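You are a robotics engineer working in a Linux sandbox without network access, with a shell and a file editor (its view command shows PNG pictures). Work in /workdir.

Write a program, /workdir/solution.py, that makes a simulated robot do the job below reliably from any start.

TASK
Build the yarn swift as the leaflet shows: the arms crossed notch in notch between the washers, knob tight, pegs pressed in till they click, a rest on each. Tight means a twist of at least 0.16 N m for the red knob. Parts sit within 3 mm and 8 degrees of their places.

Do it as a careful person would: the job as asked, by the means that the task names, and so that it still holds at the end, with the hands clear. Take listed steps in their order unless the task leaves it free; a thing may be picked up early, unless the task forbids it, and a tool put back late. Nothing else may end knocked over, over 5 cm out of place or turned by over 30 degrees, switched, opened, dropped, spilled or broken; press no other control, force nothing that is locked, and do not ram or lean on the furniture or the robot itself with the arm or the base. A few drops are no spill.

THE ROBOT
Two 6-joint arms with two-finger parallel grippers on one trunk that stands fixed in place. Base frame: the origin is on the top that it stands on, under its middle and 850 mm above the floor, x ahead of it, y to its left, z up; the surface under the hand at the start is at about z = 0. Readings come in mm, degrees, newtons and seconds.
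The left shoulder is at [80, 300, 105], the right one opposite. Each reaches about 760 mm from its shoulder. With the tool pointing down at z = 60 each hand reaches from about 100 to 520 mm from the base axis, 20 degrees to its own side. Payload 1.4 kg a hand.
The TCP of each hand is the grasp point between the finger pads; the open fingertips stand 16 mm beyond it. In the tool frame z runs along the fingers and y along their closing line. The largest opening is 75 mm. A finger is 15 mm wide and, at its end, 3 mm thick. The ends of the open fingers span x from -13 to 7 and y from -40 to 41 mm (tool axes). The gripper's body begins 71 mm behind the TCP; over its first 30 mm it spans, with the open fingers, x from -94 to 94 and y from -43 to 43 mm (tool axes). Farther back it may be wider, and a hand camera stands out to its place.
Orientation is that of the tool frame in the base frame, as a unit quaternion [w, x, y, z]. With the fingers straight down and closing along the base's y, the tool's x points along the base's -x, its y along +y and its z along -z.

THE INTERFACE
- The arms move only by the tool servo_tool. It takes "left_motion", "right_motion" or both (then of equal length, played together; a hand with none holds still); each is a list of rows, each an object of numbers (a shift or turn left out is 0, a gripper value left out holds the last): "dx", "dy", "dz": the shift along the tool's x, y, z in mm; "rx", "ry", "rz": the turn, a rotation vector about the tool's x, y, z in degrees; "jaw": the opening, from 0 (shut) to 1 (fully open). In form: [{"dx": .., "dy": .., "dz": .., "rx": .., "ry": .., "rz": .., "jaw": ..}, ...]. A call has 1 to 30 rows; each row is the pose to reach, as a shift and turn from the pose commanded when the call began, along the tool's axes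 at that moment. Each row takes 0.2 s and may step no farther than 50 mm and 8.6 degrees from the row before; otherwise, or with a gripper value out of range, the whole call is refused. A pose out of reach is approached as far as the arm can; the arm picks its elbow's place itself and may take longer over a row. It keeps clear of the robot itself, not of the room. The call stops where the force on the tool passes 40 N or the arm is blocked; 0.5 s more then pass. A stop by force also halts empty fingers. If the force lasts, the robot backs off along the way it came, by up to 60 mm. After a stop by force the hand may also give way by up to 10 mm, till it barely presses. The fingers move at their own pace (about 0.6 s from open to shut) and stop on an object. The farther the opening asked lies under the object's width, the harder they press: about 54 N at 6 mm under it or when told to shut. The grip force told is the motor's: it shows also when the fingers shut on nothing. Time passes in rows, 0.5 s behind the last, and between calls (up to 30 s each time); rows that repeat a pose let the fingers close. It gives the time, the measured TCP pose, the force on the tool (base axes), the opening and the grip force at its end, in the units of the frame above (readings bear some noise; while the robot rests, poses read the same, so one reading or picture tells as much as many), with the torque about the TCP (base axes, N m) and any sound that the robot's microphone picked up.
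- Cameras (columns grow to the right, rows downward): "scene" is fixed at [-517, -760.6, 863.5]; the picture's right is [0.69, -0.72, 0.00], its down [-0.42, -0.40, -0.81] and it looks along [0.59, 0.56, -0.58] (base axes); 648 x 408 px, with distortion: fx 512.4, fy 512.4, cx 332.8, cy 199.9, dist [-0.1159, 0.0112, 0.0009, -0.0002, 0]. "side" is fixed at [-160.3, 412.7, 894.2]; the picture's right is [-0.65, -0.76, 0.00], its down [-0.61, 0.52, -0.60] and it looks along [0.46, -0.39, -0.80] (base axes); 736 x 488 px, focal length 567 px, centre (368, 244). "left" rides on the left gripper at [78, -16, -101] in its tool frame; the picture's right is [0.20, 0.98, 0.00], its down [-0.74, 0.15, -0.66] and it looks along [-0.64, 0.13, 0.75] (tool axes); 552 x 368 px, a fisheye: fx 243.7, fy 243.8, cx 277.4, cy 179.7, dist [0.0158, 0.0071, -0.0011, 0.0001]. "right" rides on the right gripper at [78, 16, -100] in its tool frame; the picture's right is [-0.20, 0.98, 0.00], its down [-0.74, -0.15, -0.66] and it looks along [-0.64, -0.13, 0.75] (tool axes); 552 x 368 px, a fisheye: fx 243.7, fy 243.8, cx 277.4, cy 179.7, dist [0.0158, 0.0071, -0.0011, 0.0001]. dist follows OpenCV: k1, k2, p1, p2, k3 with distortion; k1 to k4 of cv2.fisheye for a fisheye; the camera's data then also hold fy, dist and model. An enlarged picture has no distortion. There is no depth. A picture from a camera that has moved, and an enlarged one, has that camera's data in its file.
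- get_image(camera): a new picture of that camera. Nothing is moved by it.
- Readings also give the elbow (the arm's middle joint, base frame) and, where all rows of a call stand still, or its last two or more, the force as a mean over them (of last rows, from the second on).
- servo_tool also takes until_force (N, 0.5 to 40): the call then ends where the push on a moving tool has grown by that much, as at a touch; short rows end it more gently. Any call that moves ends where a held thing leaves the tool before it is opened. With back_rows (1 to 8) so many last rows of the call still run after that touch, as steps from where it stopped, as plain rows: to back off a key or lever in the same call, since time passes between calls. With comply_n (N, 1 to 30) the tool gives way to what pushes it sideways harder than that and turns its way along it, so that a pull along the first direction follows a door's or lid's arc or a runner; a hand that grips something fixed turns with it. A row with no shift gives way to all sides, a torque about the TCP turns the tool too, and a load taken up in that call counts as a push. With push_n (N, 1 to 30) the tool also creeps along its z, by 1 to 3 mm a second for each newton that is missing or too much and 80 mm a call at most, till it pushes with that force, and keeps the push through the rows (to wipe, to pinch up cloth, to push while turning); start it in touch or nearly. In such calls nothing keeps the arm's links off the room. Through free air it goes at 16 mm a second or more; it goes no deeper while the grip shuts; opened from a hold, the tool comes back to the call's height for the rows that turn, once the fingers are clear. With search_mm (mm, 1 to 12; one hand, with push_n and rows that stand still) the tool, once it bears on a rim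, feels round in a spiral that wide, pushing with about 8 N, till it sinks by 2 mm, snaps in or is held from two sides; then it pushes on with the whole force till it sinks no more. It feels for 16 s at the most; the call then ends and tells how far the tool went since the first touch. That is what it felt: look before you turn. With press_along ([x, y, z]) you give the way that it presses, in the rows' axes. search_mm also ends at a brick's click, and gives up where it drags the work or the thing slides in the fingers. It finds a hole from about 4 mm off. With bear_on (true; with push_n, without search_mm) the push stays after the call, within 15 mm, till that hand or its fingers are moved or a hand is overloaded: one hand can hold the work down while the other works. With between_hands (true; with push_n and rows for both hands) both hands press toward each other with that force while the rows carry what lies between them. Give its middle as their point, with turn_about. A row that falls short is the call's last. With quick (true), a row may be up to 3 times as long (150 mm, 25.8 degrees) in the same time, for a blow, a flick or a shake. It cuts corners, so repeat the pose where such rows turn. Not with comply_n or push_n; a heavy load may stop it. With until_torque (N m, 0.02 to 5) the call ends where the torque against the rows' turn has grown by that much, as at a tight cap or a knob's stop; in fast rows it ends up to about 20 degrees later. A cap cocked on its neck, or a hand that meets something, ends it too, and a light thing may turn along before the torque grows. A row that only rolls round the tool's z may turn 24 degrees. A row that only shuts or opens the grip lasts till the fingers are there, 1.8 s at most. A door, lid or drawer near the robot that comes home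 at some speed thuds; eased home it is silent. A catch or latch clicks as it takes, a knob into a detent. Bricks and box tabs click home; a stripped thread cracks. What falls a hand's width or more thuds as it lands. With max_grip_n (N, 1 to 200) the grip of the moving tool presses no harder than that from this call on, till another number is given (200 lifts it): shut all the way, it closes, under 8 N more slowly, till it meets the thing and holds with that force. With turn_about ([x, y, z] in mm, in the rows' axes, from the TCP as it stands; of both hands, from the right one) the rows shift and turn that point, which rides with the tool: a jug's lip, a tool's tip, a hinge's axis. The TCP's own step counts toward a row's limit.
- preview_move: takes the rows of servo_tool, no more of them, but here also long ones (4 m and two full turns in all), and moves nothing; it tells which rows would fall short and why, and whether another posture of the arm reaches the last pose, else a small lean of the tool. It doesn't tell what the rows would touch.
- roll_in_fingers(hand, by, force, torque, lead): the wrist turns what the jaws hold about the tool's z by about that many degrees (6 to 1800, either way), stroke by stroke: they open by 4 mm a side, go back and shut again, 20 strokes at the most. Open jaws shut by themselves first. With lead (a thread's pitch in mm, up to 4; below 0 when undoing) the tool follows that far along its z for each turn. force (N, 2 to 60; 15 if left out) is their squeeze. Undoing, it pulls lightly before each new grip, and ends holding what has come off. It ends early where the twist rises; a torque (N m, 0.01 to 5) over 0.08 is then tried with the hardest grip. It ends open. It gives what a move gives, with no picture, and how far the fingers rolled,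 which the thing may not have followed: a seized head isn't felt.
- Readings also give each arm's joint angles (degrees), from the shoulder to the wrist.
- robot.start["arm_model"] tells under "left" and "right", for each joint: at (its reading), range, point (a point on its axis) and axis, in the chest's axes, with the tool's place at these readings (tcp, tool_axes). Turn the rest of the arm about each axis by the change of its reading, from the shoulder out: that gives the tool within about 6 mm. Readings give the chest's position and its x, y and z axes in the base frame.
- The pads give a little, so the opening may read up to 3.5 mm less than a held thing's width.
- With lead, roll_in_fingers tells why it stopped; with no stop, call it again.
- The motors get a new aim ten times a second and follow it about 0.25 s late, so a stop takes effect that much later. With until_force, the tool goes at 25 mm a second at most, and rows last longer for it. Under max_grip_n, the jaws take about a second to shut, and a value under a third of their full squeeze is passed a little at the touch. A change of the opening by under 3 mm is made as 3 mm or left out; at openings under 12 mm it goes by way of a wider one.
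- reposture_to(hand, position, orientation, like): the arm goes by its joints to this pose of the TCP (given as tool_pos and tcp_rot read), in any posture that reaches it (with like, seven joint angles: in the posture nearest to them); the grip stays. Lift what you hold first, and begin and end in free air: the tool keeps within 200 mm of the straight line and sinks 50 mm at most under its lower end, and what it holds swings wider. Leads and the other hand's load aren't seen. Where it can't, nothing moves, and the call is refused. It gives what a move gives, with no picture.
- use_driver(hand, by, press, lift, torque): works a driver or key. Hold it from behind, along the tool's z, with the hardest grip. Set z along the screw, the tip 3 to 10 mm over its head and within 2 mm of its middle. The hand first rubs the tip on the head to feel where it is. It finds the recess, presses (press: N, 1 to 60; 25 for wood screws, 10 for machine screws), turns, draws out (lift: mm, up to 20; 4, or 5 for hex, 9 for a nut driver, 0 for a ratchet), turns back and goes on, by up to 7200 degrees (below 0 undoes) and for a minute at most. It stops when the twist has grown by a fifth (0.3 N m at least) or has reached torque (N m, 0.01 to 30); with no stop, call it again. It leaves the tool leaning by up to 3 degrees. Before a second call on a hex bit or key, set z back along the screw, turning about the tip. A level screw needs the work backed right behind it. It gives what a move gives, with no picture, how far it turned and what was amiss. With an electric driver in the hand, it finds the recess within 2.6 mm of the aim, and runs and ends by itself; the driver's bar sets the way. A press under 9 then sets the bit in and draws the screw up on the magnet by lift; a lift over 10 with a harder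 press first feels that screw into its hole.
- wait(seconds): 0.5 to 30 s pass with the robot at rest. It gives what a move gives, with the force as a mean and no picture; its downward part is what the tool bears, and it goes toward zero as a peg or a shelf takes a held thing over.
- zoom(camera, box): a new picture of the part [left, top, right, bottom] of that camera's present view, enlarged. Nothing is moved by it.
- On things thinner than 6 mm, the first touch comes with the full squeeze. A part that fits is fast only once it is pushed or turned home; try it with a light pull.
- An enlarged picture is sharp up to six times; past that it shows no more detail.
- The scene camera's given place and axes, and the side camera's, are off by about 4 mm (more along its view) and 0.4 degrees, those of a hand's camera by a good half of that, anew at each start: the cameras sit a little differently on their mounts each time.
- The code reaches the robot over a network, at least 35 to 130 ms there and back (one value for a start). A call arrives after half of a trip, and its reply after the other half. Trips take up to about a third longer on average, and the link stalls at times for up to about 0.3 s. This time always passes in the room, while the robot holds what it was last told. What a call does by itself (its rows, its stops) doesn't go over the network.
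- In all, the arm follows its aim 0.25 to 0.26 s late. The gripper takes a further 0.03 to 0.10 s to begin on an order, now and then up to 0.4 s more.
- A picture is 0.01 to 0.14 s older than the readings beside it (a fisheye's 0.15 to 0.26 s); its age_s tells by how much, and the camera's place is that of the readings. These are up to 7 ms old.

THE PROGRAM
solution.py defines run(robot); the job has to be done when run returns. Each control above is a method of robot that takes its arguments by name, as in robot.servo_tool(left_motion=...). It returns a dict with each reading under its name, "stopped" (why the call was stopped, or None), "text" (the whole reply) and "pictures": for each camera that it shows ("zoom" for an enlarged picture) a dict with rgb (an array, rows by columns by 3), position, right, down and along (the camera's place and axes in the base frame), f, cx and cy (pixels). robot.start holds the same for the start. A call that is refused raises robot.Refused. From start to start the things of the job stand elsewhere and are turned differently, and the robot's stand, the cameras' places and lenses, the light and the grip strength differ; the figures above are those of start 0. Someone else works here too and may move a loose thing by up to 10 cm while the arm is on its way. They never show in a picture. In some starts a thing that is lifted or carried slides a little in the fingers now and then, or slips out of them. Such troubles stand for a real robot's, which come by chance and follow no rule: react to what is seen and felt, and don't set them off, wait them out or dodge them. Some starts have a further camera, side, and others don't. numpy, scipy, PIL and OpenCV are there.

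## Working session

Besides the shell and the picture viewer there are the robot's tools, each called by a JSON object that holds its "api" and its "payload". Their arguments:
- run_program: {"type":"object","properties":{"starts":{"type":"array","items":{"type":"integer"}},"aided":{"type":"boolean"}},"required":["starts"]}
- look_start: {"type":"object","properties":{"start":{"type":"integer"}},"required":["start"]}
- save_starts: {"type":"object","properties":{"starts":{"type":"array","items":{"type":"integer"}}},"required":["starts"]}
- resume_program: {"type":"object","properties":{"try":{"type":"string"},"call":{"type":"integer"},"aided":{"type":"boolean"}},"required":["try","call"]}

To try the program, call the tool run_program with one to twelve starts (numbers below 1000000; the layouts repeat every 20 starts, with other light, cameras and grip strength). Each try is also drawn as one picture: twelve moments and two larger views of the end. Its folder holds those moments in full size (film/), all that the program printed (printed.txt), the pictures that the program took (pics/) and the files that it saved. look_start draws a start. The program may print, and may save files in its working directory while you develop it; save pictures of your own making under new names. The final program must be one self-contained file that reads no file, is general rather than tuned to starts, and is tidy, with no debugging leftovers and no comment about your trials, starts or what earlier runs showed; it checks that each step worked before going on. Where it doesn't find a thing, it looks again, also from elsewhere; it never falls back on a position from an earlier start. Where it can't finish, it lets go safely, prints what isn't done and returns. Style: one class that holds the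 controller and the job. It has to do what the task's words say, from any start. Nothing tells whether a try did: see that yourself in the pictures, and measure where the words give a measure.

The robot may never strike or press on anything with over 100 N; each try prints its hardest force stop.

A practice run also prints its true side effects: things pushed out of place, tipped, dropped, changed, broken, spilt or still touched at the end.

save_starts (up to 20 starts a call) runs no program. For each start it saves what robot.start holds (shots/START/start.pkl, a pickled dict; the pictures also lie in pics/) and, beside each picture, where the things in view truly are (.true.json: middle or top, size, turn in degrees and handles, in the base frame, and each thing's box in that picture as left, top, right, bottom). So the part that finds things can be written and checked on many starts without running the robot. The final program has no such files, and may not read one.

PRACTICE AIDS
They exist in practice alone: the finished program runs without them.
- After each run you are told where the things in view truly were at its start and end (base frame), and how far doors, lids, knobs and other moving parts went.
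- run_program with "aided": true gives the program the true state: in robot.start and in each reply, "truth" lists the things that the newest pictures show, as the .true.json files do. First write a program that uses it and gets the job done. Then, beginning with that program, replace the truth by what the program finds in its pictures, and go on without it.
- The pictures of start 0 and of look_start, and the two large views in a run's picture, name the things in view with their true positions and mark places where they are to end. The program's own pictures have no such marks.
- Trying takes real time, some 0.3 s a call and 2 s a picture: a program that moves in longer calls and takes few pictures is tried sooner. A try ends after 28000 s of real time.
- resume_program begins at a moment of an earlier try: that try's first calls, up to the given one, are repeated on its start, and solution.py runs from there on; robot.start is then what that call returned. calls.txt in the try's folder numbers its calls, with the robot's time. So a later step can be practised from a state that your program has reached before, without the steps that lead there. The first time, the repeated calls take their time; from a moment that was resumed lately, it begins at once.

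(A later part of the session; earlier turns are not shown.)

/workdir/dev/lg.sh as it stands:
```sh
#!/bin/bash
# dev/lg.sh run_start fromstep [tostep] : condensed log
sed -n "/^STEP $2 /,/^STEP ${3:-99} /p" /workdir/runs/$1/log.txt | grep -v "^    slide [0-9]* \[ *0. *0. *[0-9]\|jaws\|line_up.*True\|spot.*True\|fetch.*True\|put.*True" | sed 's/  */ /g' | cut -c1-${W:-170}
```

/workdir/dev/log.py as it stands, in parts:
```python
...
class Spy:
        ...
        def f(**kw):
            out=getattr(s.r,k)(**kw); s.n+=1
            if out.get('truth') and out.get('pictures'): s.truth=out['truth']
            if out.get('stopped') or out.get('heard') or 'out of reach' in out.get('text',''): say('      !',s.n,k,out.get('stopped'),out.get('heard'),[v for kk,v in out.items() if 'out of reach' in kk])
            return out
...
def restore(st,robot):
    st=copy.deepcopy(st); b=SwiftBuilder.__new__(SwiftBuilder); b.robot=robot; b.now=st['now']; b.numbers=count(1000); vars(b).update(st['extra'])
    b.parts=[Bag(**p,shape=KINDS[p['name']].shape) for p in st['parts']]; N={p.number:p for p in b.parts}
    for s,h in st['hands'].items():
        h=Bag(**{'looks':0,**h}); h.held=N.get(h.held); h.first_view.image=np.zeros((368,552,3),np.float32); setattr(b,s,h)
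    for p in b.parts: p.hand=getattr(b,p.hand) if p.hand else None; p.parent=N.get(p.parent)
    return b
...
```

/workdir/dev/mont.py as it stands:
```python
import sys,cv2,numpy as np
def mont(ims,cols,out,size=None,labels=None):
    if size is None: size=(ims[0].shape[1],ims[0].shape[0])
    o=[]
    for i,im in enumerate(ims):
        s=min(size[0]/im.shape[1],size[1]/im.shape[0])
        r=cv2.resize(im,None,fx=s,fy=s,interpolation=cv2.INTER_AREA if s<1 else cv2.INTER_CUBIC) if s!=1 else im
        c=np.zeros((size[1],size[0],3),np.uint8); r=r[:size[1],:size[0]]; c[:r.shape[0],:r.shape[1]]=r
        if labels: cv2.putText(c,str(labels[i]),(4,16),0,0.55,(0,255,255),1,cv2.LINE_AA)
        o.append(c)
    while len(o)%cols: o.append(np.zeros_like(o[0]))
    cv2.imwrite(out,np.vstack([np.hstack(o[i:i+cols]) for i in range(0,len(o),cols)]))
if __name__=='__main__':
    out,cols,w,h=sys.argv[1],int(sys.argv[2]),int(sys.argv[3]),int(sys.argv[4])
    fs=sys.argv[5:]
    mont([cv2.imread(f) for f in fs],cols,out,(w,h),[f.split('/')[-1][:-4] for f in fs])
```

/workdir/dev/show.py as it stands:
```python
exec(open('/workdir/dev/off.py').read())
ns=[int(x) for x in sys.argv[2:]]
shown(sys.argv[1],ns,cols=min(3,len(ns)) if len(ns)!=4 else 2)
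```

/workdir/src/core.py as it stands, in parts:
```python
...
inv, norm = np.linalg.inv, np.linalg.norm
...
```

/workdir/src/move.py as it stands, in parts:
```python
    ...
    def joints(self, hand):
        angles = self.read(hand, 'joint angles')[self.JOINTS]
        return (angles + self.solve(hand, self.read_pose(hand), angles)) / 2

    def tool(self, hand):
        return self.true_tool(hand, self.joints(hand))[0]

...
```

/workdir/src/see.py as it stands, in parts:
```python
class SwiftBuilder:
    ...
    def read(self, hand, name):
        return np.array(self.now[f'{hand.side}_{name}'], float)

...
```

View /workdir/runs/026_start2/film.png

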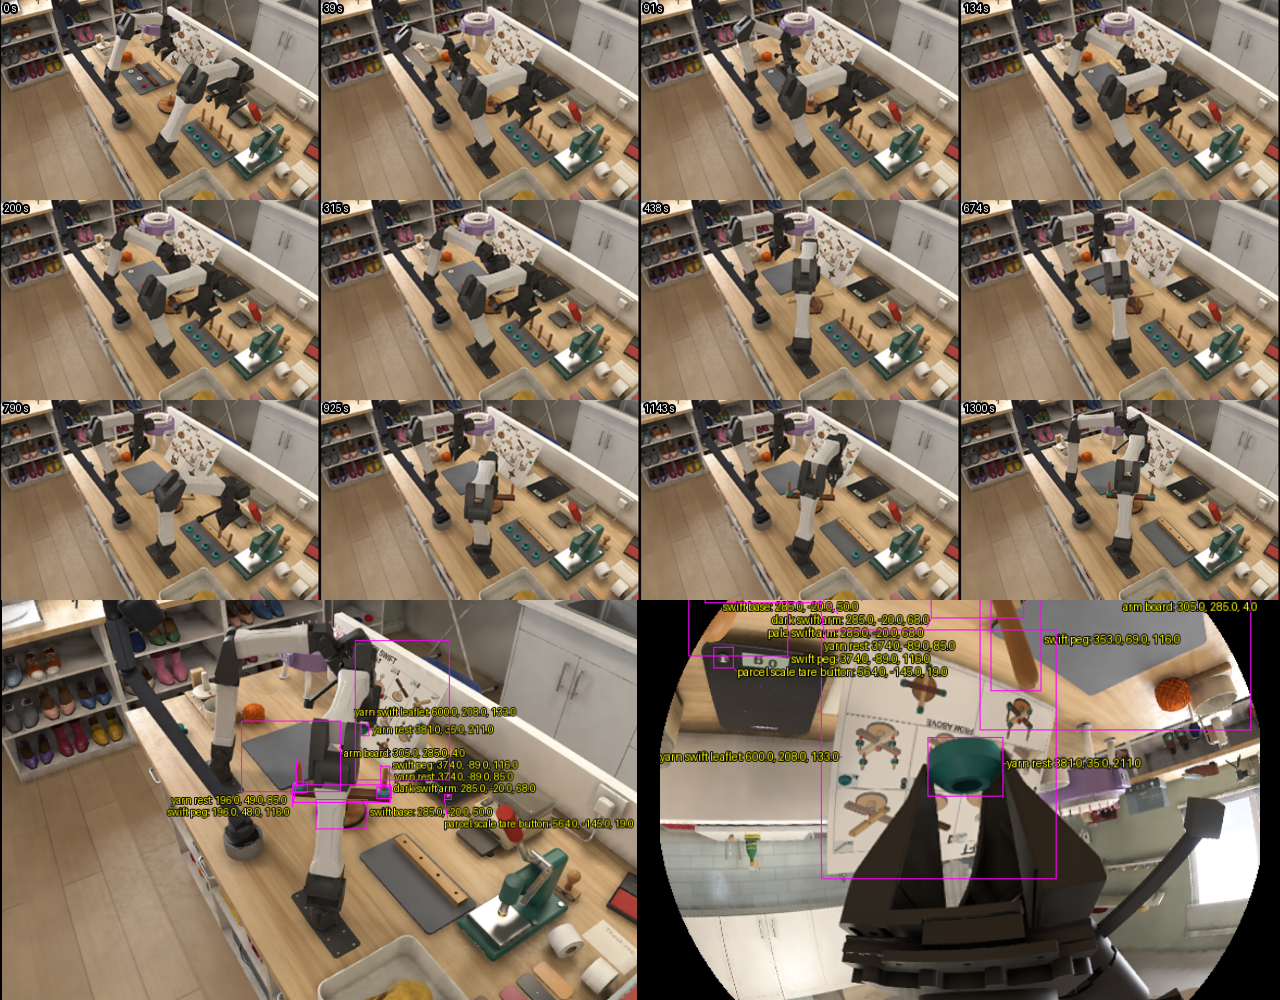

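```bash
cd /workdir; sed -n '190,242p' runs/026_start2/log.txt | sed 's/  */ /g' | cut -c1-200; echo; sed -n '307,336p' runs/026_start2/log.txt | sed 's/  */ /g' | cut -c1-170
```

```text
 tenon 4.4 [ 2. -0.7 3.6] [-0.1 -0.4 6.6] 2.9327625393779737 [-0.6 -2. -0. ]
 push 437 10 [ 0.6 -1.3 1.1] [ 0.3 -0.2 0.4] z 148.3 F [ 0.6 1.7 11.5] T [-0.02 -0.03 -0.07] w 12.8 54.3 
 push 438 13 [ 0.7 -1.5 -0.4] [ 0.2 -0.3 0.4] z 146.8 F [ 1.1 0.4 14.7] T [-0.03 -0.01 -0.02] w 12.8 54.1 
 push 439 16 [ 0.6 -1.7 -0.9] [ 0.2 -0.2 0.4] z 146.3 F [-1.1 0.2 15.4] T [-0.01 -0.05 -0.03] w 12.8 53.9 
 ! 440 servo_tool None snap []
 push 440 19 [ 0.3 -1.8 -5.1] [-0.1 -0.2 0.5] z 142.1 F [ 0.1 -0.1 15.6] T [ 0. -0.02 0.02] w 12.8 53.8 snap
 insert 441 True 
 jaws 442 (28,) F [ 0.3 0.4 -0.9] T [-0.02 0. 0. ] w 27.8 0.1
 slide 443 [ 0. 0. 44.] short 0.2 lat [1.6 0.4] F [-1.8 -2.2 -4.8] T [ 0.06 -0.07 0. ] w 27.8 0.0
 put 443 True 
 track 444 F 10 ^pal91/212y52.0(53) bas69/352[0.8,-1.0,0.4] ^peg64/192
 spot 444 True 
STEP 10 rest call 444 t 926.8
 plan rest 3.7 right [ 262.3 -226. 8. ] 22
 travel 445 right [ 260. -229.1 72.2] yaw 53 lean 22 True err [ 0.4 1.4 -0.2]
 track 446 F 10 ^pal87/94y52.0(53) res84/97 res89/259[-2.2,-0.8,-0.1] res91/248 ^peg95/62
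 spot 446 True 
 settle 449 off 1.2 trim [-0. -0.9 0.2 -0.1 0.1 0.5]
 track 450 Z 4 res93/243[-3.0,-0.9,0.1]
 settle 451 off 0.7 trim [-0. -0.9 0.2 -0.1 0.1 0.5]
 track 452 Z 4 res93/244[-3.2,-1.3,0.2]
 line_up 452 True 
 slide 453 [ 0. 0. -21.9] short 0.2 lat [-0.3 -0.8] F [-0.3 1.8 3.2] T [-0.11 0.05 -0.06] w 55.7 0.1
 jaws 454 (0, 30) F [-0.3 -0.2 3.6] T [-0.05 0.07 -0.04] w 36.5 31.6
 slide 455 [ 0. 0. 14.] short 1.7 lat [ 2.1 -0. ] F [-0.7 1.2 -3.4] T [-0.02 -0.07 0.01] w 36.5 31.7
 slide 456 [ 0. 0. 22.] short 1.7 lat [1.4 0.5] F [ 0.9 0.6 -3.4] T [ 0. -0.09 0.04] w 36.5 31.9
 fetch 456 True 
 travel 457 right [ 213.1 -115.1 199.3] yaw 52 lean 22 True err [2.4 1. 0. ]
 track 458 F 10 ^pal87/158y52.5(53) bas63/352[0.7,0.8,0.4] *res81/196[1.9,4.2,-0.8] ^peg73/166
 spot 458 True 
 settle 461 off 0.6 trim [ 0.4 -0.5 0.1 -0.3 0.5 0.8]
 track 462 Z 4 ^pal92/215y52.4(53) ^dar98/250y-37.3(-37) bas76/361[1.6,1.8,0.5] *res87/195[1.1,2.6,0.3] ^peg94/38 ^peg87/91 ^peg81/132[2.6,5.2,0.0]
 settle 463 off 0.6 trim [ 0.4 -0.5 0.1 -0.3 0.5 0.8]
 track 464 Z 4 ^pal92/213y52.3(53) ^dar97/262y-37.4(-37) bas77/354[2.2,1.8,0.6] *res84/195[0.9,2.9,0.6] ^peg78/42 ^peg88/95 ^peg80/155[2.1,4.6,0.0] ^peg92/26
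 settle 469 off 1.1 trim [ 0.2 -0.5 0.1 -0.3 0.3 0.6]
 track 470 Z 4 ^pal93/221y52.3(53) ^dar97/247y-37.3(-37) bas76/357[2.0,1.7,0.6] *res86/195[0.9,2.0,-0.1] ^peg83/42 ^peg90/91 ^peg81/131[2.4,4.9,0.3]
 settle 471 off 0.5 trim [ 0.2 -0.5 0.1 -0.3 0.3 0.6]
 track 472 Z 4 ^pal94/206y52.4(53) ^dar97/263y-37.4(-37) bas75/354[1.7,1.1,0.4] *res83/195[1.2,2.1,0.3] ^peg86/38 ^peg87/96 ^peg77/158[2.1,4.3,0.2] ^peg86/30
 settle 473 off 0.8 trim [ 0.2 -0.5 0.1 -0.3 0.3 0.6]
 track 474 Z 4 ^pal90/214y52.3(53) ^dar98/260y-37.4(-37) bas76/354[1.7,1.2,0.5] *res85/195[1.1,2.5,-0.2] ^peg79/39 ^peg91/93 ^peg80/155[1.4,3.8,0.1] ^peg87/24
 line_up 474 True 
 slide 475 [ 0. 0. -16.1] short 4.5 lat [1.7 0.7] F [1. 2.8 5.5] T [-0.11 0.04 -0.08] w 36.5 32.1
 slide 476 [ -2.2 -1.3 -71. ] short 53.2 lat [39. 43.8] F [ 2.3 1.4 12.1] T [-0.06 0.03 -0.02] w 36.5 31.7
 ! 477 servo_tool None pop []
 slide 478 [ 0. 0. -46.2] short 46.8 lat [44. 50.4] F [ 4.4 4.7 10. ] T [-0.07 0.06 -0.02] w 36.5 31.6
 slide 479 [ 0. 0. 71.] short 0.1 lat [0.1 1.7] F [-2.3 -2.1 -4.3] T [ 0.07 -0.02 0.02] w 36.5 31.3
 slide 480 [ 0. 0. -71.] short 0.0 lat [-1.6 1.4] F [2.5 0. 1.8] T [-0.04 0.05 0.01] w 36.5 30.8
 insert 480 True 
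 jaws 481 (52,) F [ 1. -0.6 2.1] T [-0.05 0.07 0.02] w 52.5 0.1
 slide 482 [ 0. 0. 96.] short -0.8 lat [-0.6 1.7] F [-2.8 -2.6 -3.9] T [ 0.11 0.02 -0.03] w 52.5 0.0
 put 482 True 
 track 483 F 10 ^pal76/192y52.1(53) bas71/329[0.6,-0.7,0.5] ^res21/202 ^peg26/167
 spot 483 True 

STEP 13 rest call 542 t 1178.1
 turn_cross 542 False 105
 travel 543 right [354.9 63.5 187.5] yaw 51 lean 28 True err [-0.4 0.5 8.9]
 track 544 F 10 ^pal74/55y51.8(53) bas0/0[-0.8,-4.2,0.2] ^peg78/197
 track 544 F 45 bas0/0[-0.8,-4.2,0.2]
 track 544 F 6 ^pal74/54y51.8(53) bas0/0[-0.8,-4.2,0.2] ^peg77/197
 spot 544 False 
 turn_cross 544 True 60
 turn_cross 544 False 105
 travel 545 right [354.9 63.5 187.5] yaw 51 lean 28 True err [ 0.1 1.1 13.8]
 track 546 F 10 ^pal76/60y51.8(53) bas0/0[-0.8,-4.2,0.2] ^peg76/188
 track 546 F 45 bas0/0[-0.8,-4.2,0.2]
 track 546 F 6 ^pal76/60y51.8(53) bas0/0[-0.8,-4.2,0.2] ^peg75/188
 spot 546 False 
 turn_cross 546 True 60
 turn_cross 546 False 105
 travel 547 right [354.9 63.5 187.5] yaw 51 lean 28 True err [ 2.6 2.3 15.9]
 track 548 F 10 ^pal79/53y51.8(53) bas0/0[-0.8,-4.2,0.2] ^peg77/202
 track 548 F 45 bas0/0[-0.8,-4.2,0.2]
 track 548 F 6 ^pal79/53y51.8(53) bas0/0[-0.8,-4.2,0.2] ^peg76/203
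 spot 548 False 
 turn_cross 548 True 60
 turn_cross 548 False 105
 travel 549 right [354.9 63.5 187.5] yaw 51 lean 28 True err [ 1.1 0. 13.9]
 track 550 F 10 ^pal70/58y51.8(53) bas0/0[-0.8,-4.2,0.2] ^peg75/199
 track 550 F 45 bas0/0[-0.8,-4.2,0.2]
 track 550 F 6 ^pal70/58y51.8(53) bas0/0[-0.8,-4.2,0.2] ^peg75/201
 spot 550 False 
 turn_cross 550 True 60
 plan rest 26.3 right [ 268.8 -423.2 7.8] 29
```

```bash
cd /workdir
sed -n '258,271p;285,306p' runs/026_start2/log.txt | grep -v "spot\|line_up" | sed 's/  */ /g' | cut -c1-190; echo; sed -n '349,383p' runs/026_start2/log.txt | sed 's/  */ /g' | cut -c1-150 | head -14
```

```text
 travel 497 right [194.1 45.6 197.6] yaw 52 lean 22 True err [ 0.8 -3.7 6.5]
 track 498 F 10 ^pal69/233y52.3(53) ^dar94/312y-37.5(-37) ^kno90/196 bas76/172[-0.8,2.5,0.5] *res86/194[2.2,4.5,-1.8] ^peg59/199
 settle 503 off 1.5 trim [ 0.1 -0.9 0.4 -0.5 0.5 0.6]
 track 504 Z 4 ^pal50/130y52.3(53) ^dar99/149y-37.7(-37) bas69/109[1.3,2.4,0.4] *res88/196[2.4,2.4,0.1] ^peg85/92 ^peg77/135[1.2,2.2,-0.6]
 slide 505 [ 0. 0. -17.3] short 1.1 lat [ 1.2 -1.2] F [1.8 5.8 3.2] T [-0.09 0. -0.02] w 37.1 26.5
 slide 506 [ 2.2 0.3 -71. ] short 0.9 lat [-0.4 -0.5] F [-0.8 1.6 2.3] T [-0.09 -0.02 -0.05] w 37.1 25.6
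 insert 506 True 
 jaws 507 (52,) F [-1.1 1.9 2.5] T [-0.07 0.04 -0.03] w 52.2 0.1
 slide 508 [ 0. 0. 96.] short 3.9 lat [0.8 0.3] F [-2.4 -4.7 -4.1] T [ 0.08 -0.06 -0.02] w 52.2 0.1
 put 508 True 
 track 509 F 10 ^pal68/228y52.5(53) ^dar94/286y-37.4(-37) ^kno88/197 bas71/149[-0.1,0.5,0.3] ^res88/211 ^peg68/167
 travel 520 right [373. -90.9 197.7] yaw 60 lean 22 True err [ 1.4 -3.7 -0.2]
 track 521 F 10 ^pal88/186y52.6(53) ^dar94/288y-37.0(-37) ^was76/104 ^kno90/195 bas81/126[-1.4,-0.4,0.4] *res77/201[-0.5,-0.2,-0.4] ^peg80/179
 settle 526 off 0.8 trim [-0.1 -1.2 0.6 -0.6 0. 0.4]
 track 527 Z 4 ^pal91/110y52.2(53) ^dar100/149y-37.4(-37) bas68/93[0.7,-1.7,0.5] *res88/199[-0.4,-2.6,-0.2] ^peg100/94 ^peg89/132[0.2,-2.9,-1.9]
 settle 528 off 0.8 trim [-0.1 -1.2 0.6 -0.6 0. 0.4]
 track 529 Z 4 ^pal93/105y52.2(53) ^dar99/147y-37.7(-37) bas67/93[0.2,-1.8,0.5] *res89/199[0.2,-3.5,0.2] ^peg100/91 ^peg83/125[0.3,-2.3,-0.7]
 settle 530 off 0.4 trim [-0.1 -1.2 0.6 -0.6 0. 0.4]
 track 531 Z 4 ^pal93/109y52.1(53) ^dar97/148y-37.9(-37) bas60/96[0.7,-2.2,0.5] *res89/200[-0.6,-3.3,0.1] ^peg97/102 ^peg95/130[1.0,-2.2,0.3]
 settle 534 off 0.9 trim [-0.2 -1.4 0.9 -0.7 0.1 0.4]
 track 535 Z 4 ^pal93/107y52.1(53) ^dar97/147y-37.6(-37) bas63/91[0.2,-2.4,0.5] *res89/199[0.1,-3.0,-0.1] ^peg99/100 ^peg86/137[-0.0,-3.1,-1.2]
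 settle 536 off 0.7 trim [-0.2 -1.4 0.9 -0.7 0.1 0.4]
 track 537 Z 4 ^pal92/109y52.1(53) ^dar98/147y-37.9(-37) bas64/93[0.0,-3.1,0.5] *res89/199[-0.6,-3.4,-0.3] ^peg96/103 ^peg97/130[0.5,-2.9,0.1]
 slide 538 [ 0. 0. -15.] short 0.4 lat [ 0.6 -1.1] F [5.4 2.8 2.6] T [-0.08 0.04 -0.05] w 37.1 25.5
 slide 539 [ -0.5 -0.3 -71. ] short 1.1 lat [-0.2 -1.2] F [2.4 2. 1.4] T [-0.06 0.07 -0.06] w 37.1 26.2
 insert 539 True 
 jaws 540 (52,) F [0.3 0. 0.8] T [ 0. -0.03 0.01] w 51.8 0.2
 slide 541 [ 0. 0. 96.] short 6.1 lat [ 0.6 -0.6] F [-4.8 -2.5 -5.1] T [-0.01 -0.12 -0.03] w 51.8 0.1
 put 541 True 
 track 542 F 10 ^pal85/173y51.8(53) ^dar91/259y-38.3(-38) ^was75/104 ^kno89/195 bas92/81[-0.8,-4.2,0.2] ^res90/210 ^peg80/168

 fetch 561 True 
 travel 562 right [352.4 58.3 197.1] yaw 60 lean 29 True err [ 1.9 -1.8 6.8]
 track 563 F 10 ^pal35/42y51.8(53) bas0/0[-0.8,-4.2,0.2] *res85/193[0.3,-0.6,0.5] ^peg25/202
 track 563 F 45 bas0/0[-0.8,-4.2,0.2]
 track 563 F 6 ^pal35/42y51.8(53) bas0/0[-0.8,-4.2,0.2] *res85/193[0.3,-0.6,0.4] ^peg25/202
 spot 563 False 
 travel 564 right [351.1 59.6 197.9] yaw 45 lean 30 True err [-0.6 -4.8 3.1]
 track 565 F 10 ^pal72/70y51.8(53) bas0/0[-0.8,-4.2,0.2] *res85/192[0.6,-2.3,-0.4] ^res73/68 ^peg78/197 ^peg94/55
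 track 565 F 45 bas0/0[-0.8,-4.2,0.2]
 track 565 F 6 ^pal72/70y51.8(53) bas0/0[-0.8,-4.2,0.2] *res85/192[0.7,-2.8,-0.4] ^res76/73 ^peg77/196 ^peg96/50
 spot 565 False 
 travel 566 right [352.3 58.9 197.7] yaw 60 lean 30 True err [ 3.2 -2.5 3.8]
 track 567 F 10 ^pal6/45y51.8(53) bas0/0[-0.8,-4.2,0.2] *res86/193[2.7,-3.8,0.2] ^peg30/202
 track 567 F 45 bas0/0[-0.8,-4.2,0.2]
```

```bash
cd /workdir && export OMP_NUM_THREADS=1 && python3 dev/show.py 026_start2 452 474 483
```

```text
(no output)
```

View /tmp/v/m.png

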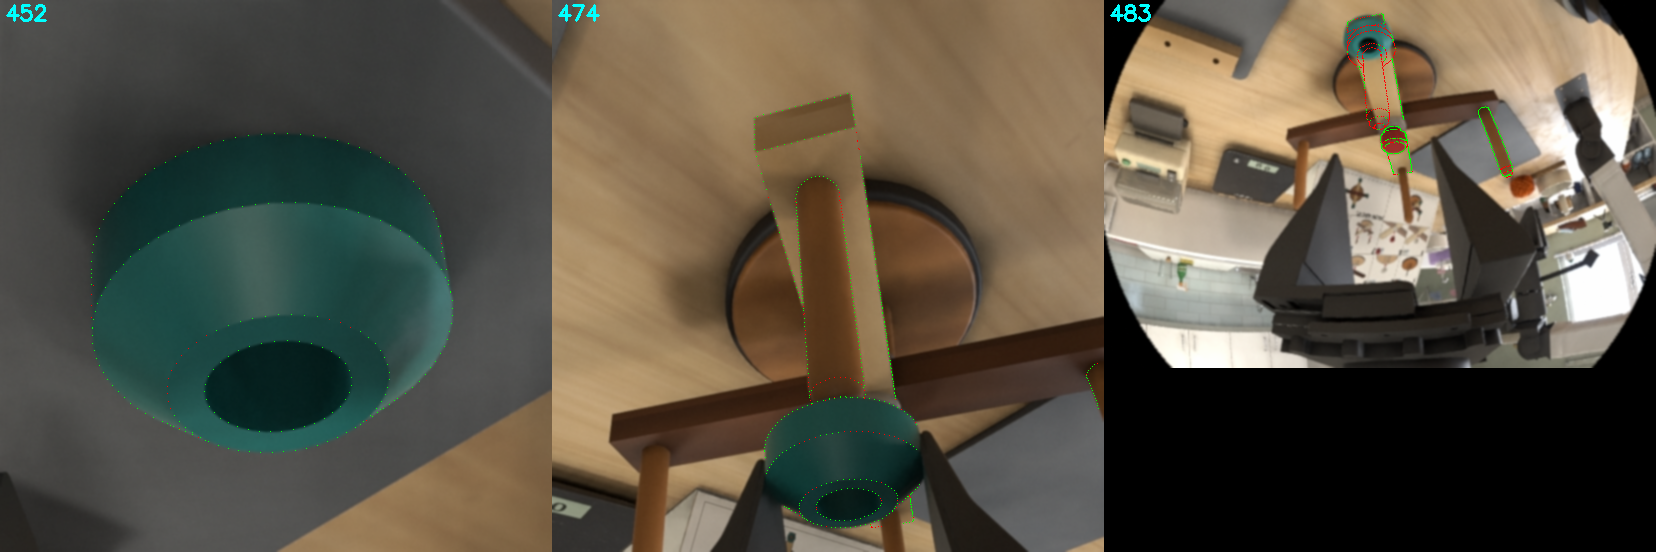

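```bash
cd /workdir && grep STEP runs/024_start2/log.txt; W=150 dev/lg.sh 024_start2 2 4 | grep -v "settle" | cut -c1-150 | head -90
```

```text
STEP 0 washer call 15 t 23.2
STEP 1 dark arm call 40 t 73.1
STEP 2 pale arm call 73 t 150.9
STEP 3 washer call 155 t 326.6
STEP 4 knob call 185 t 389.3
STEP 5 tighten call 203 t 420.9
STEP 6 peg call 285 t 601.8
STEP 7 peg call 339 t 716.2
STEP 2 pale arm call 73 t 150.9
 plan pale arm 4.1 left [394.3 286. 7.9] 25
 travel 74 left [394.2 257.1 73.8] yaw -90 lean 25 True err [0.9 1.5 5.8]
 track 75 F 10 pal100/277[-3.2,2.5,-0.1]
 track 79 Z 4 pal92/285[-2.5,2.3,-0.1]
 slide 80 [ 0. 0. -23.5] short 1.3 lat [-0.4 0.6] F [ 0.7 -1. 2. ] T [0.05 0.1 0.04] w 48.3 0.1
 travel 84 left [319. 4.5 127.4] yaw -15 lean 25 True err [-0.6 -0.3 0.6]
 track 85 F 10 *pal92/205[-1.4,0.5,0.7]y-15.0(-15) ^dar93/425y75.3(75) bas70/217[-0.2,0.1,0.6]
 track 88 Z 4 *pal96/128[1.3,1.8,-0.1]y-14.6(-15) ^dar96/163y75.7(75) bas92/225[2.1,1.5,0.7]
 slide 94 [ 0. 0. -16.] short 0.9 lat [0.5 0.3] F [ 2.9 -5.6 1.6] T [0.05 0. 0.04] w 29.4 53.8
 track 95 F 4 *pal95/204[1.4,1.5,-0.4]y-14.1(-15) ^dar96/371y75.4(75) bas85/123[2.3,1.2,0.6]
 swing 96 -0.5635294997065781 True [0.7 0.2 1. ] yaw -15 F [ 2.3 -5.3 0.3] T [ 0.07 -0.01 0.08] w 29.4 53.9
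 track 97 F 4 *pal96/204[1.6,1.3,-0.6]y-14.6(-15) ^dar93/360y75.6(75) bas75/112[1.9,1.3,0.6]
 slide 98 [ 0. 0. -22.6] short 16.5 lat [-0.6 0.5] F [ 1.2 -1.7 9.7] T [0.29 0.31 0.02] w 29.4 54.5
 slide 100 [ 0. 0. -9.5] short 18.1 lat [-0.6 -2.1] F [ 1.8 -2.4 9.3] T [0.21 0.31 0.01] w 29.4 53.6
 track 102 F 4 *pal98/206[-0.1,-0.0,-0.5]y-14.9(-15) ^dar96/346y75.9(75) bas78/75[0.5,-0.3,0.4]
 swing 103 0.8554827356778814 True [-0.6 -3.4 11.5] yaw -13 F [-1.7 2.3 -1.6] T [-0.06 -0.02 -0.07] w 29.4 53.7
 track 104 F 4 *pal99/206[-0.1,0.3,-0.3]y-14.1(-14) ^dar97/345y76.0(75) bas58/74[0.7,-0.3,0.5]
 slide 105 [ -0. -0. -24.] short 17.8 lat [-1.3 -2. ] F [ 0.4 -1.2 9.7] T [ 0.09 0.31 -0.03] w 29.4 53.5
 slide 107 [ 0. 0. -10.8] short 18.7 lat [-0.8 -2.3] F [ 2.2 -4.2 8.7] T [ 0.16 0.35 -0.03] w 29.4 54.1
 track 109 F 4 *pal100/206[0.7,-0.1,-0.7]y-13.8(-14) ^dar96/346y76.0(75) bas76/75[1.0,-0.1,0.5]
 slide 110 [ -0. -0. -23.5] short 17.5 lat [-1.5 -1.5] F [ 0.4 -0.8 9.4] T [0.17 0.36 0.01] w 29.4 53.5
 slide 112 [ 0. 0. -10.5] short 19.0 lat [-0.6 -2. ] F [ 1.7 -2. 8. ] T [ 0.19 0.33 -0.05] w 29.4 54.1
 track 114 F 4 *pal99/206[0.8,-0.0,-0.1]y-13.8(-14) ^dar97/346y75.9(75) bas75/76[1.1,0.3,0.5]
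 slide 115 [ -0. -0. -23.6] short 16.8 lat [-1.3 -0.6] F [-1.3 2. 6.2] T [0.07 0.12 0. ] w 29.4 53.7
 slide 117 [ 0. 0. -9.8] short 18.7 lat [-1. -2.8] F [ 2.1 -3.3 8.9] T [ 0.16 0.37 -0.07] w 29.4 54.3
 track 119 F 4 *pal99/206[0.4,0.1,0.2]y-13.8(-14) ^dar96/346y74.5(74) bas85/77[0.2,-0.2,0.5]
 swing 120 -1.702384107468307 True [-1.3 -1.3 9.5] yaw -15 F [-1.3 1.9 -2.6] T [ 0.05 -0.03 0.08] w 29.4 53.3
 track 121 F 4 *pal96/206[0.2,-0.5,0.2]y-15.5(-16) ^dar94/384y74.2(74) bas76/80[0.0,-0.2,0.5]
 slide 122 [ -0. -0. -23.2] short 9.4 lat [-1.9 -1.2] F [-0.5 0.1 1.2] T [ 0.03 -0.01 0.05] w 29.4 54.6
 slide 124 [ 0. 0. -2.4] short 6.2 lat [-1.7 -0.8] F [ 1.7 -3.6 0.8] T [0.08 0.02 0.03] w 29.4 54.2
 insert 126 False 
 travel 127 left [321.4 3.3 126.6] yaw -15 lean 25 True err [-0.2 1.3 2.5]
 track 128 F 10 *pal93/207[1.9,1.7,-0.0]y-16.1(-17) ^dar90/423y74.7(74) ^was94/35 bas70/206[2.5,0.1,0.4]
 track 130 Z 4 *pal92/129[2.1,1.4,-0.1]y-15.8(-16) ^dar91/164y74.3(74) ^was100/33 bas93/214[3.1,0.7,0.6]
 slide 136 [ 0. 0. -16.] short -0.0 lat [0.3 0.5] F [ 1.1 -4.9 0.8] T [ 0.09 -0.02 0.1 ] w 29.4 54.0
 track 137 F 4 *pal98/207[2.4,1.3,-0.3]y-15.6(-16) ^dar91/372y74.4(74) bas80/126[2.6,0.7,0.5]
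 slide 138 [ -0. 0. -23.2] short 16.9 lat [-0.7 0.4] F [ 0.7 -2.5 9.8] T [0.33 0.36 0.05] w 29.4 54.1
 slide 140 [ 0. 0. -9.9] short 18.6 lat [-1.3 -3. ] F [ 1.1 -2.6 10.2] T [ 0.16 0.35 -0.05] w 29.4 54.4
 track 142 F 4 *pal97/207[0.7,-0.4,-0.8]y-15.9(-16) ^dar94/346y74.8(74) bas79/79[1.2,-0.2,0.6]
 swing 143 0.639891930116963 True [-1.2 -2.3 13.1] yaw -15 F [-2.5 4.2 -4.1] T [-0.09 -0.04 -0.09] w 29.4 54.3
 track 144 F 4 *pal97/207[1.9,0.1,0.1]y-15.3(-16) ^dar95/343y74.9(74) bas70/72[1.7,-0.2,0.4]
 slide 145 [ -0. -0. -23.7] short 8.5 lat [-2.4 -0.6] F [ 0.7 -0.1 3. ] T [ 0.1 0.09 -0.01] w 29.4 53.8
 slide 147 [ 0. 0. -1.5] short 5.3 lat [-1.5 -1.2] F [ 1.8 -3.3 0.5] T [ 0.07 0.02 -0.06] w 29.4 53.7
 track 149 F 4 *pal96/207[0.4,-0.1,-0.3]y-15.0(-15) ^dar93/352y75.0(74) bas79/93[1.3,-0.3,0.6]
 slide 150 [ -0. -0. -22.8] short 7.7 lat [-2.3 -0.4] F [ 0.3 -0.9 3.8] T [ 0.05 0.12 -0.03] w 29.4 53.7
 slide 152 [ 0. 0. -0.7] short 4.4 lat [-1.6 -0.3] F [ 2.7 -4.8 0.7] T [ 0.04 0.03 -0.08] w 29.4 54.7
 insert 152 True 
 track 155 F 10 ^pal82/257y-14.6(-15) ^dar89/406y74.6(74) bas83/171[0.7,0.5,0.5]
STEP 3 washer call 155 t 326.6
 plan washer 0.7 left [234.9 374.3 8.1] 25
 travel 156 left [232.6 370.4 66.1] yaw 60 lean 25 True err [3.6 2.6 5.1]
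 track 157 F 10 was93/160[-1.9,3.6,0.5]
 track 159 Z 4 was100/160[-2.6,2.5,0.5]
 track 163 Z 4 was99/160[-2.2,2.3,0.6]
 slide 164 [ 0. 0. -17.1] short 0.8 lat [-0.9 0.1] F [-0.3 -1.7 7.1] T [0.07 0.21 0.1 ] w 50.6 0.0
 travel 168 left [283.1 -16.1 134. ] yaw -52 lean 25 True err [ 1.3 -1.5 2.4]
 track 169 F 10 ^pal89/248y-15.0(-15) ^dar97/398y74.6(74) *was96/116[0.9,0.3,-2.7] bas82/247[1.0,-1.8,0.5]
 track 174 Z 4 ^pal96/189y-14.6(-15) ^dar99/118y75.4(74) *was95/115[3.8,0.7,-0.7] bas86/120[3.3,0.2,0.3]
 track 178 Z 4 ^pal96/202y-14.7(-15) ^dar99/114y75.3(74) *was93/115[3.8,0.7,-0.2] bas87/108[3.5,0.2,0.5]
 slide 179 [ 0. 0. -16.3] short 1.6 lat [-0.2 -0.6] F [ 1. -4.2 1.4] T [0.08 0.02 0.08] w 30.4 31.8
 slide 180 [ 0. -0. -14.5] short 9.1 lat [ 0.9 -0.5] F [ 1.5 -1.1 6.9] T [ 0.09 -0.02 0.04] w 30.4 32.4
 slide 182 [ 0. 0. -2.1] short 3.7 lat [-1.6 -0.7] F [ 3.4 -2.8 1.8] T [ 0.08 0.04 -0.02] w 30.4 31.6
 insert 182 True 
 track 185 F 10 ^pal82/206y-15.0(-15) ^dar99/381y74.7(74) ^was89/146 bas88/238[0.3,0.4,0.5]
STEP 4 knob call 185 t 389.3
```

```bash
cd /workdir && export OMP_NUM_THREADS=1 && cat > /tmp/a.py <<'E'
exec(open('/workdir/dev/off.py').read())
for run in ('024_start0','025_start0','024_start1','024_start2','026_start2'):
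    V=pickle.load(open(f'runs/{run}/log.pkl','rb'))['views']; R={'left':[],'right':[]}
    for e in V:
        b=restore(e['state'],None); h=getattr(b,e['side'])
        if abs(b.read(h,'force')[2])>7: continue
        lag=h.goal+h.lead+h.trim-b.joints(h); R[e['side']].append(np.r_[lag,h.lead/b.BAND,norm((b.tool(h)[:3,3]-h.foot)[:2])])
    for s,a in R.items():
        if len(a)<15: continue
        a=np.array(a); o=''
        for j in range(6):
            p,m=a[a[:,6+j]>.95,j],a[a[:,6+j]<-.95,j]
            o+=' | '+' '.join('%+.2f~%.1f(%d)'%(x.mean(),x.std(),len(x)) if len(x) else '-' for x in (p,m))
        print(run,s[0],o)
        k=a[:,7]>.95; print('    j2 lag vs reach',np.polyfit(a[k,12]-300,a[k,1],1)*[100,1],' j3',np.polyfit(a[a[:,8]<-.95,12]-300,a[a[:,8]<-.95,2],1)*[100,1])
E
python3 /tmp/a.py
```

```text
024_start0 l  | +0.20~0.2(7) -0.36~0.2(26) | +0.76~0.4(17) -1.20~0.3(14) | +0.66~0.3(24) -1.31~0.3(10) | +0.76~0.3(14) -0.79~0.2(21) | +0.65~0.2(6) -0.60~0.2(27) | +0.52~0.2(6) -0.45~0.2(28)
    j2 lag vs reach [0.2  0.79]  j3 [ 0.92 -2.18]
024_start0 r  | +0.53~0.4(3) -0.18~0.4(18) | +0.68~0.7(8) -1.38~0.5(13) | +1.06~0.4(17) -1.32~0.3(4) | +0.52~0.2(7) -0.86~0.3(14) | +0.92~0.2(5) -0.26~0.3(14) | +1.37~0.1(3) +0.60~0.6(18)
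    j2 lag vs reach [0.4 0.7]  j3 [-0.2  -1.31]
025_start0 r  | +0.45~0.4(5) -0.09~0.4(20) | +0.46~0.5(10) -1.53~0.7(17) | +1.33~0.6(22) -1.03~0.3(4) | +0.37~0.4(6) -1.03~0.3(19) | +0.92~0.1(3) -0.17~0.2(19) | +1.79~0.2(5) +0.92~0.3(20)
    j2 lag vs reach [0.27 0.5 ]  j3 [ 0.11 -1.08]
024_start1 l  | +0.37~0.4(8) -0.37~0.3(26) | +0.95~0.4(16) -1.02~0.3(15) | +0.59~0.3(24) -1.69~0.4(10) | +0.97~0.3(11) -0.80~0.3(22) | +0.73~0.3(5) -0.48~0.2(27) | +0.95~0.5(4) -0.58~0.3(28)
    j2 lag vs reach [0.29 0.98]  j3 [ 1.23 -2.93]
024_start1 r  | +0.19~0.4(6) -0.41~0.5(40) | +0.15~0.8(13) -1.50~0.7(34) | +0.68~0.9(39) -1.60~0.4(8) | +1.00~0.5(12) -0.68~0.3(35) | +0.53~0.6(7) -0.25~0.7(37) | +1.07~1.3(8) +0.30~1.4(39)
    j2 lag vs reach [0.69 0.3 ]  j3 [ 0.42 -1.51]
024_start2 l  | +0.29~0.1(20) -0.25~0.2(29) | +0.67~0.2(19) -1.02~0.6(23) | +0.86~0.3(28) -1.20~0.3(20) | +0.76~0.3(22) -1.16~0.2(26) | +0.87~0.1(7) -0.61~0.3(30) | +0.81~0.1(8) -0.59~0.2(32)
    j2 lag vs reach [0.1  0.67]  j3 [-0.25 -0.95]
024_start2 r  | +0.03~0.1(2) -0.50~0.2(15) | +0.44~0.3(5) -1.16~0.4(12) | +1.01~0.3(14) -1.24~0.5(2) | +0.57~0.5(4) -0.96~0.3(13) | +0.59~0.1(4) -0.58~0.2(13) | +0.81~0.1(2) -0.30~0.3(15)
    j2 lag vs reach [0.3  0.44]  j3 [ 0.99 -1.33]
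026_start2 r  | +0.31~0.2(21) -0.49~0.3(53) | +0.19~0.5(50) -1.45~0.4(30) | +1.22~0.4(47) -0.47~0.7(31) | +0.60~0.4(29) -1.02~0.3(46) | +0.71~0.3(20) -0.47~0.3(52) | +0.70~0.4(21) -0.11~0.2(54)
    j2 lag vs reach [0.21 0.16]  j3 [ 0.53 -0.73]
```

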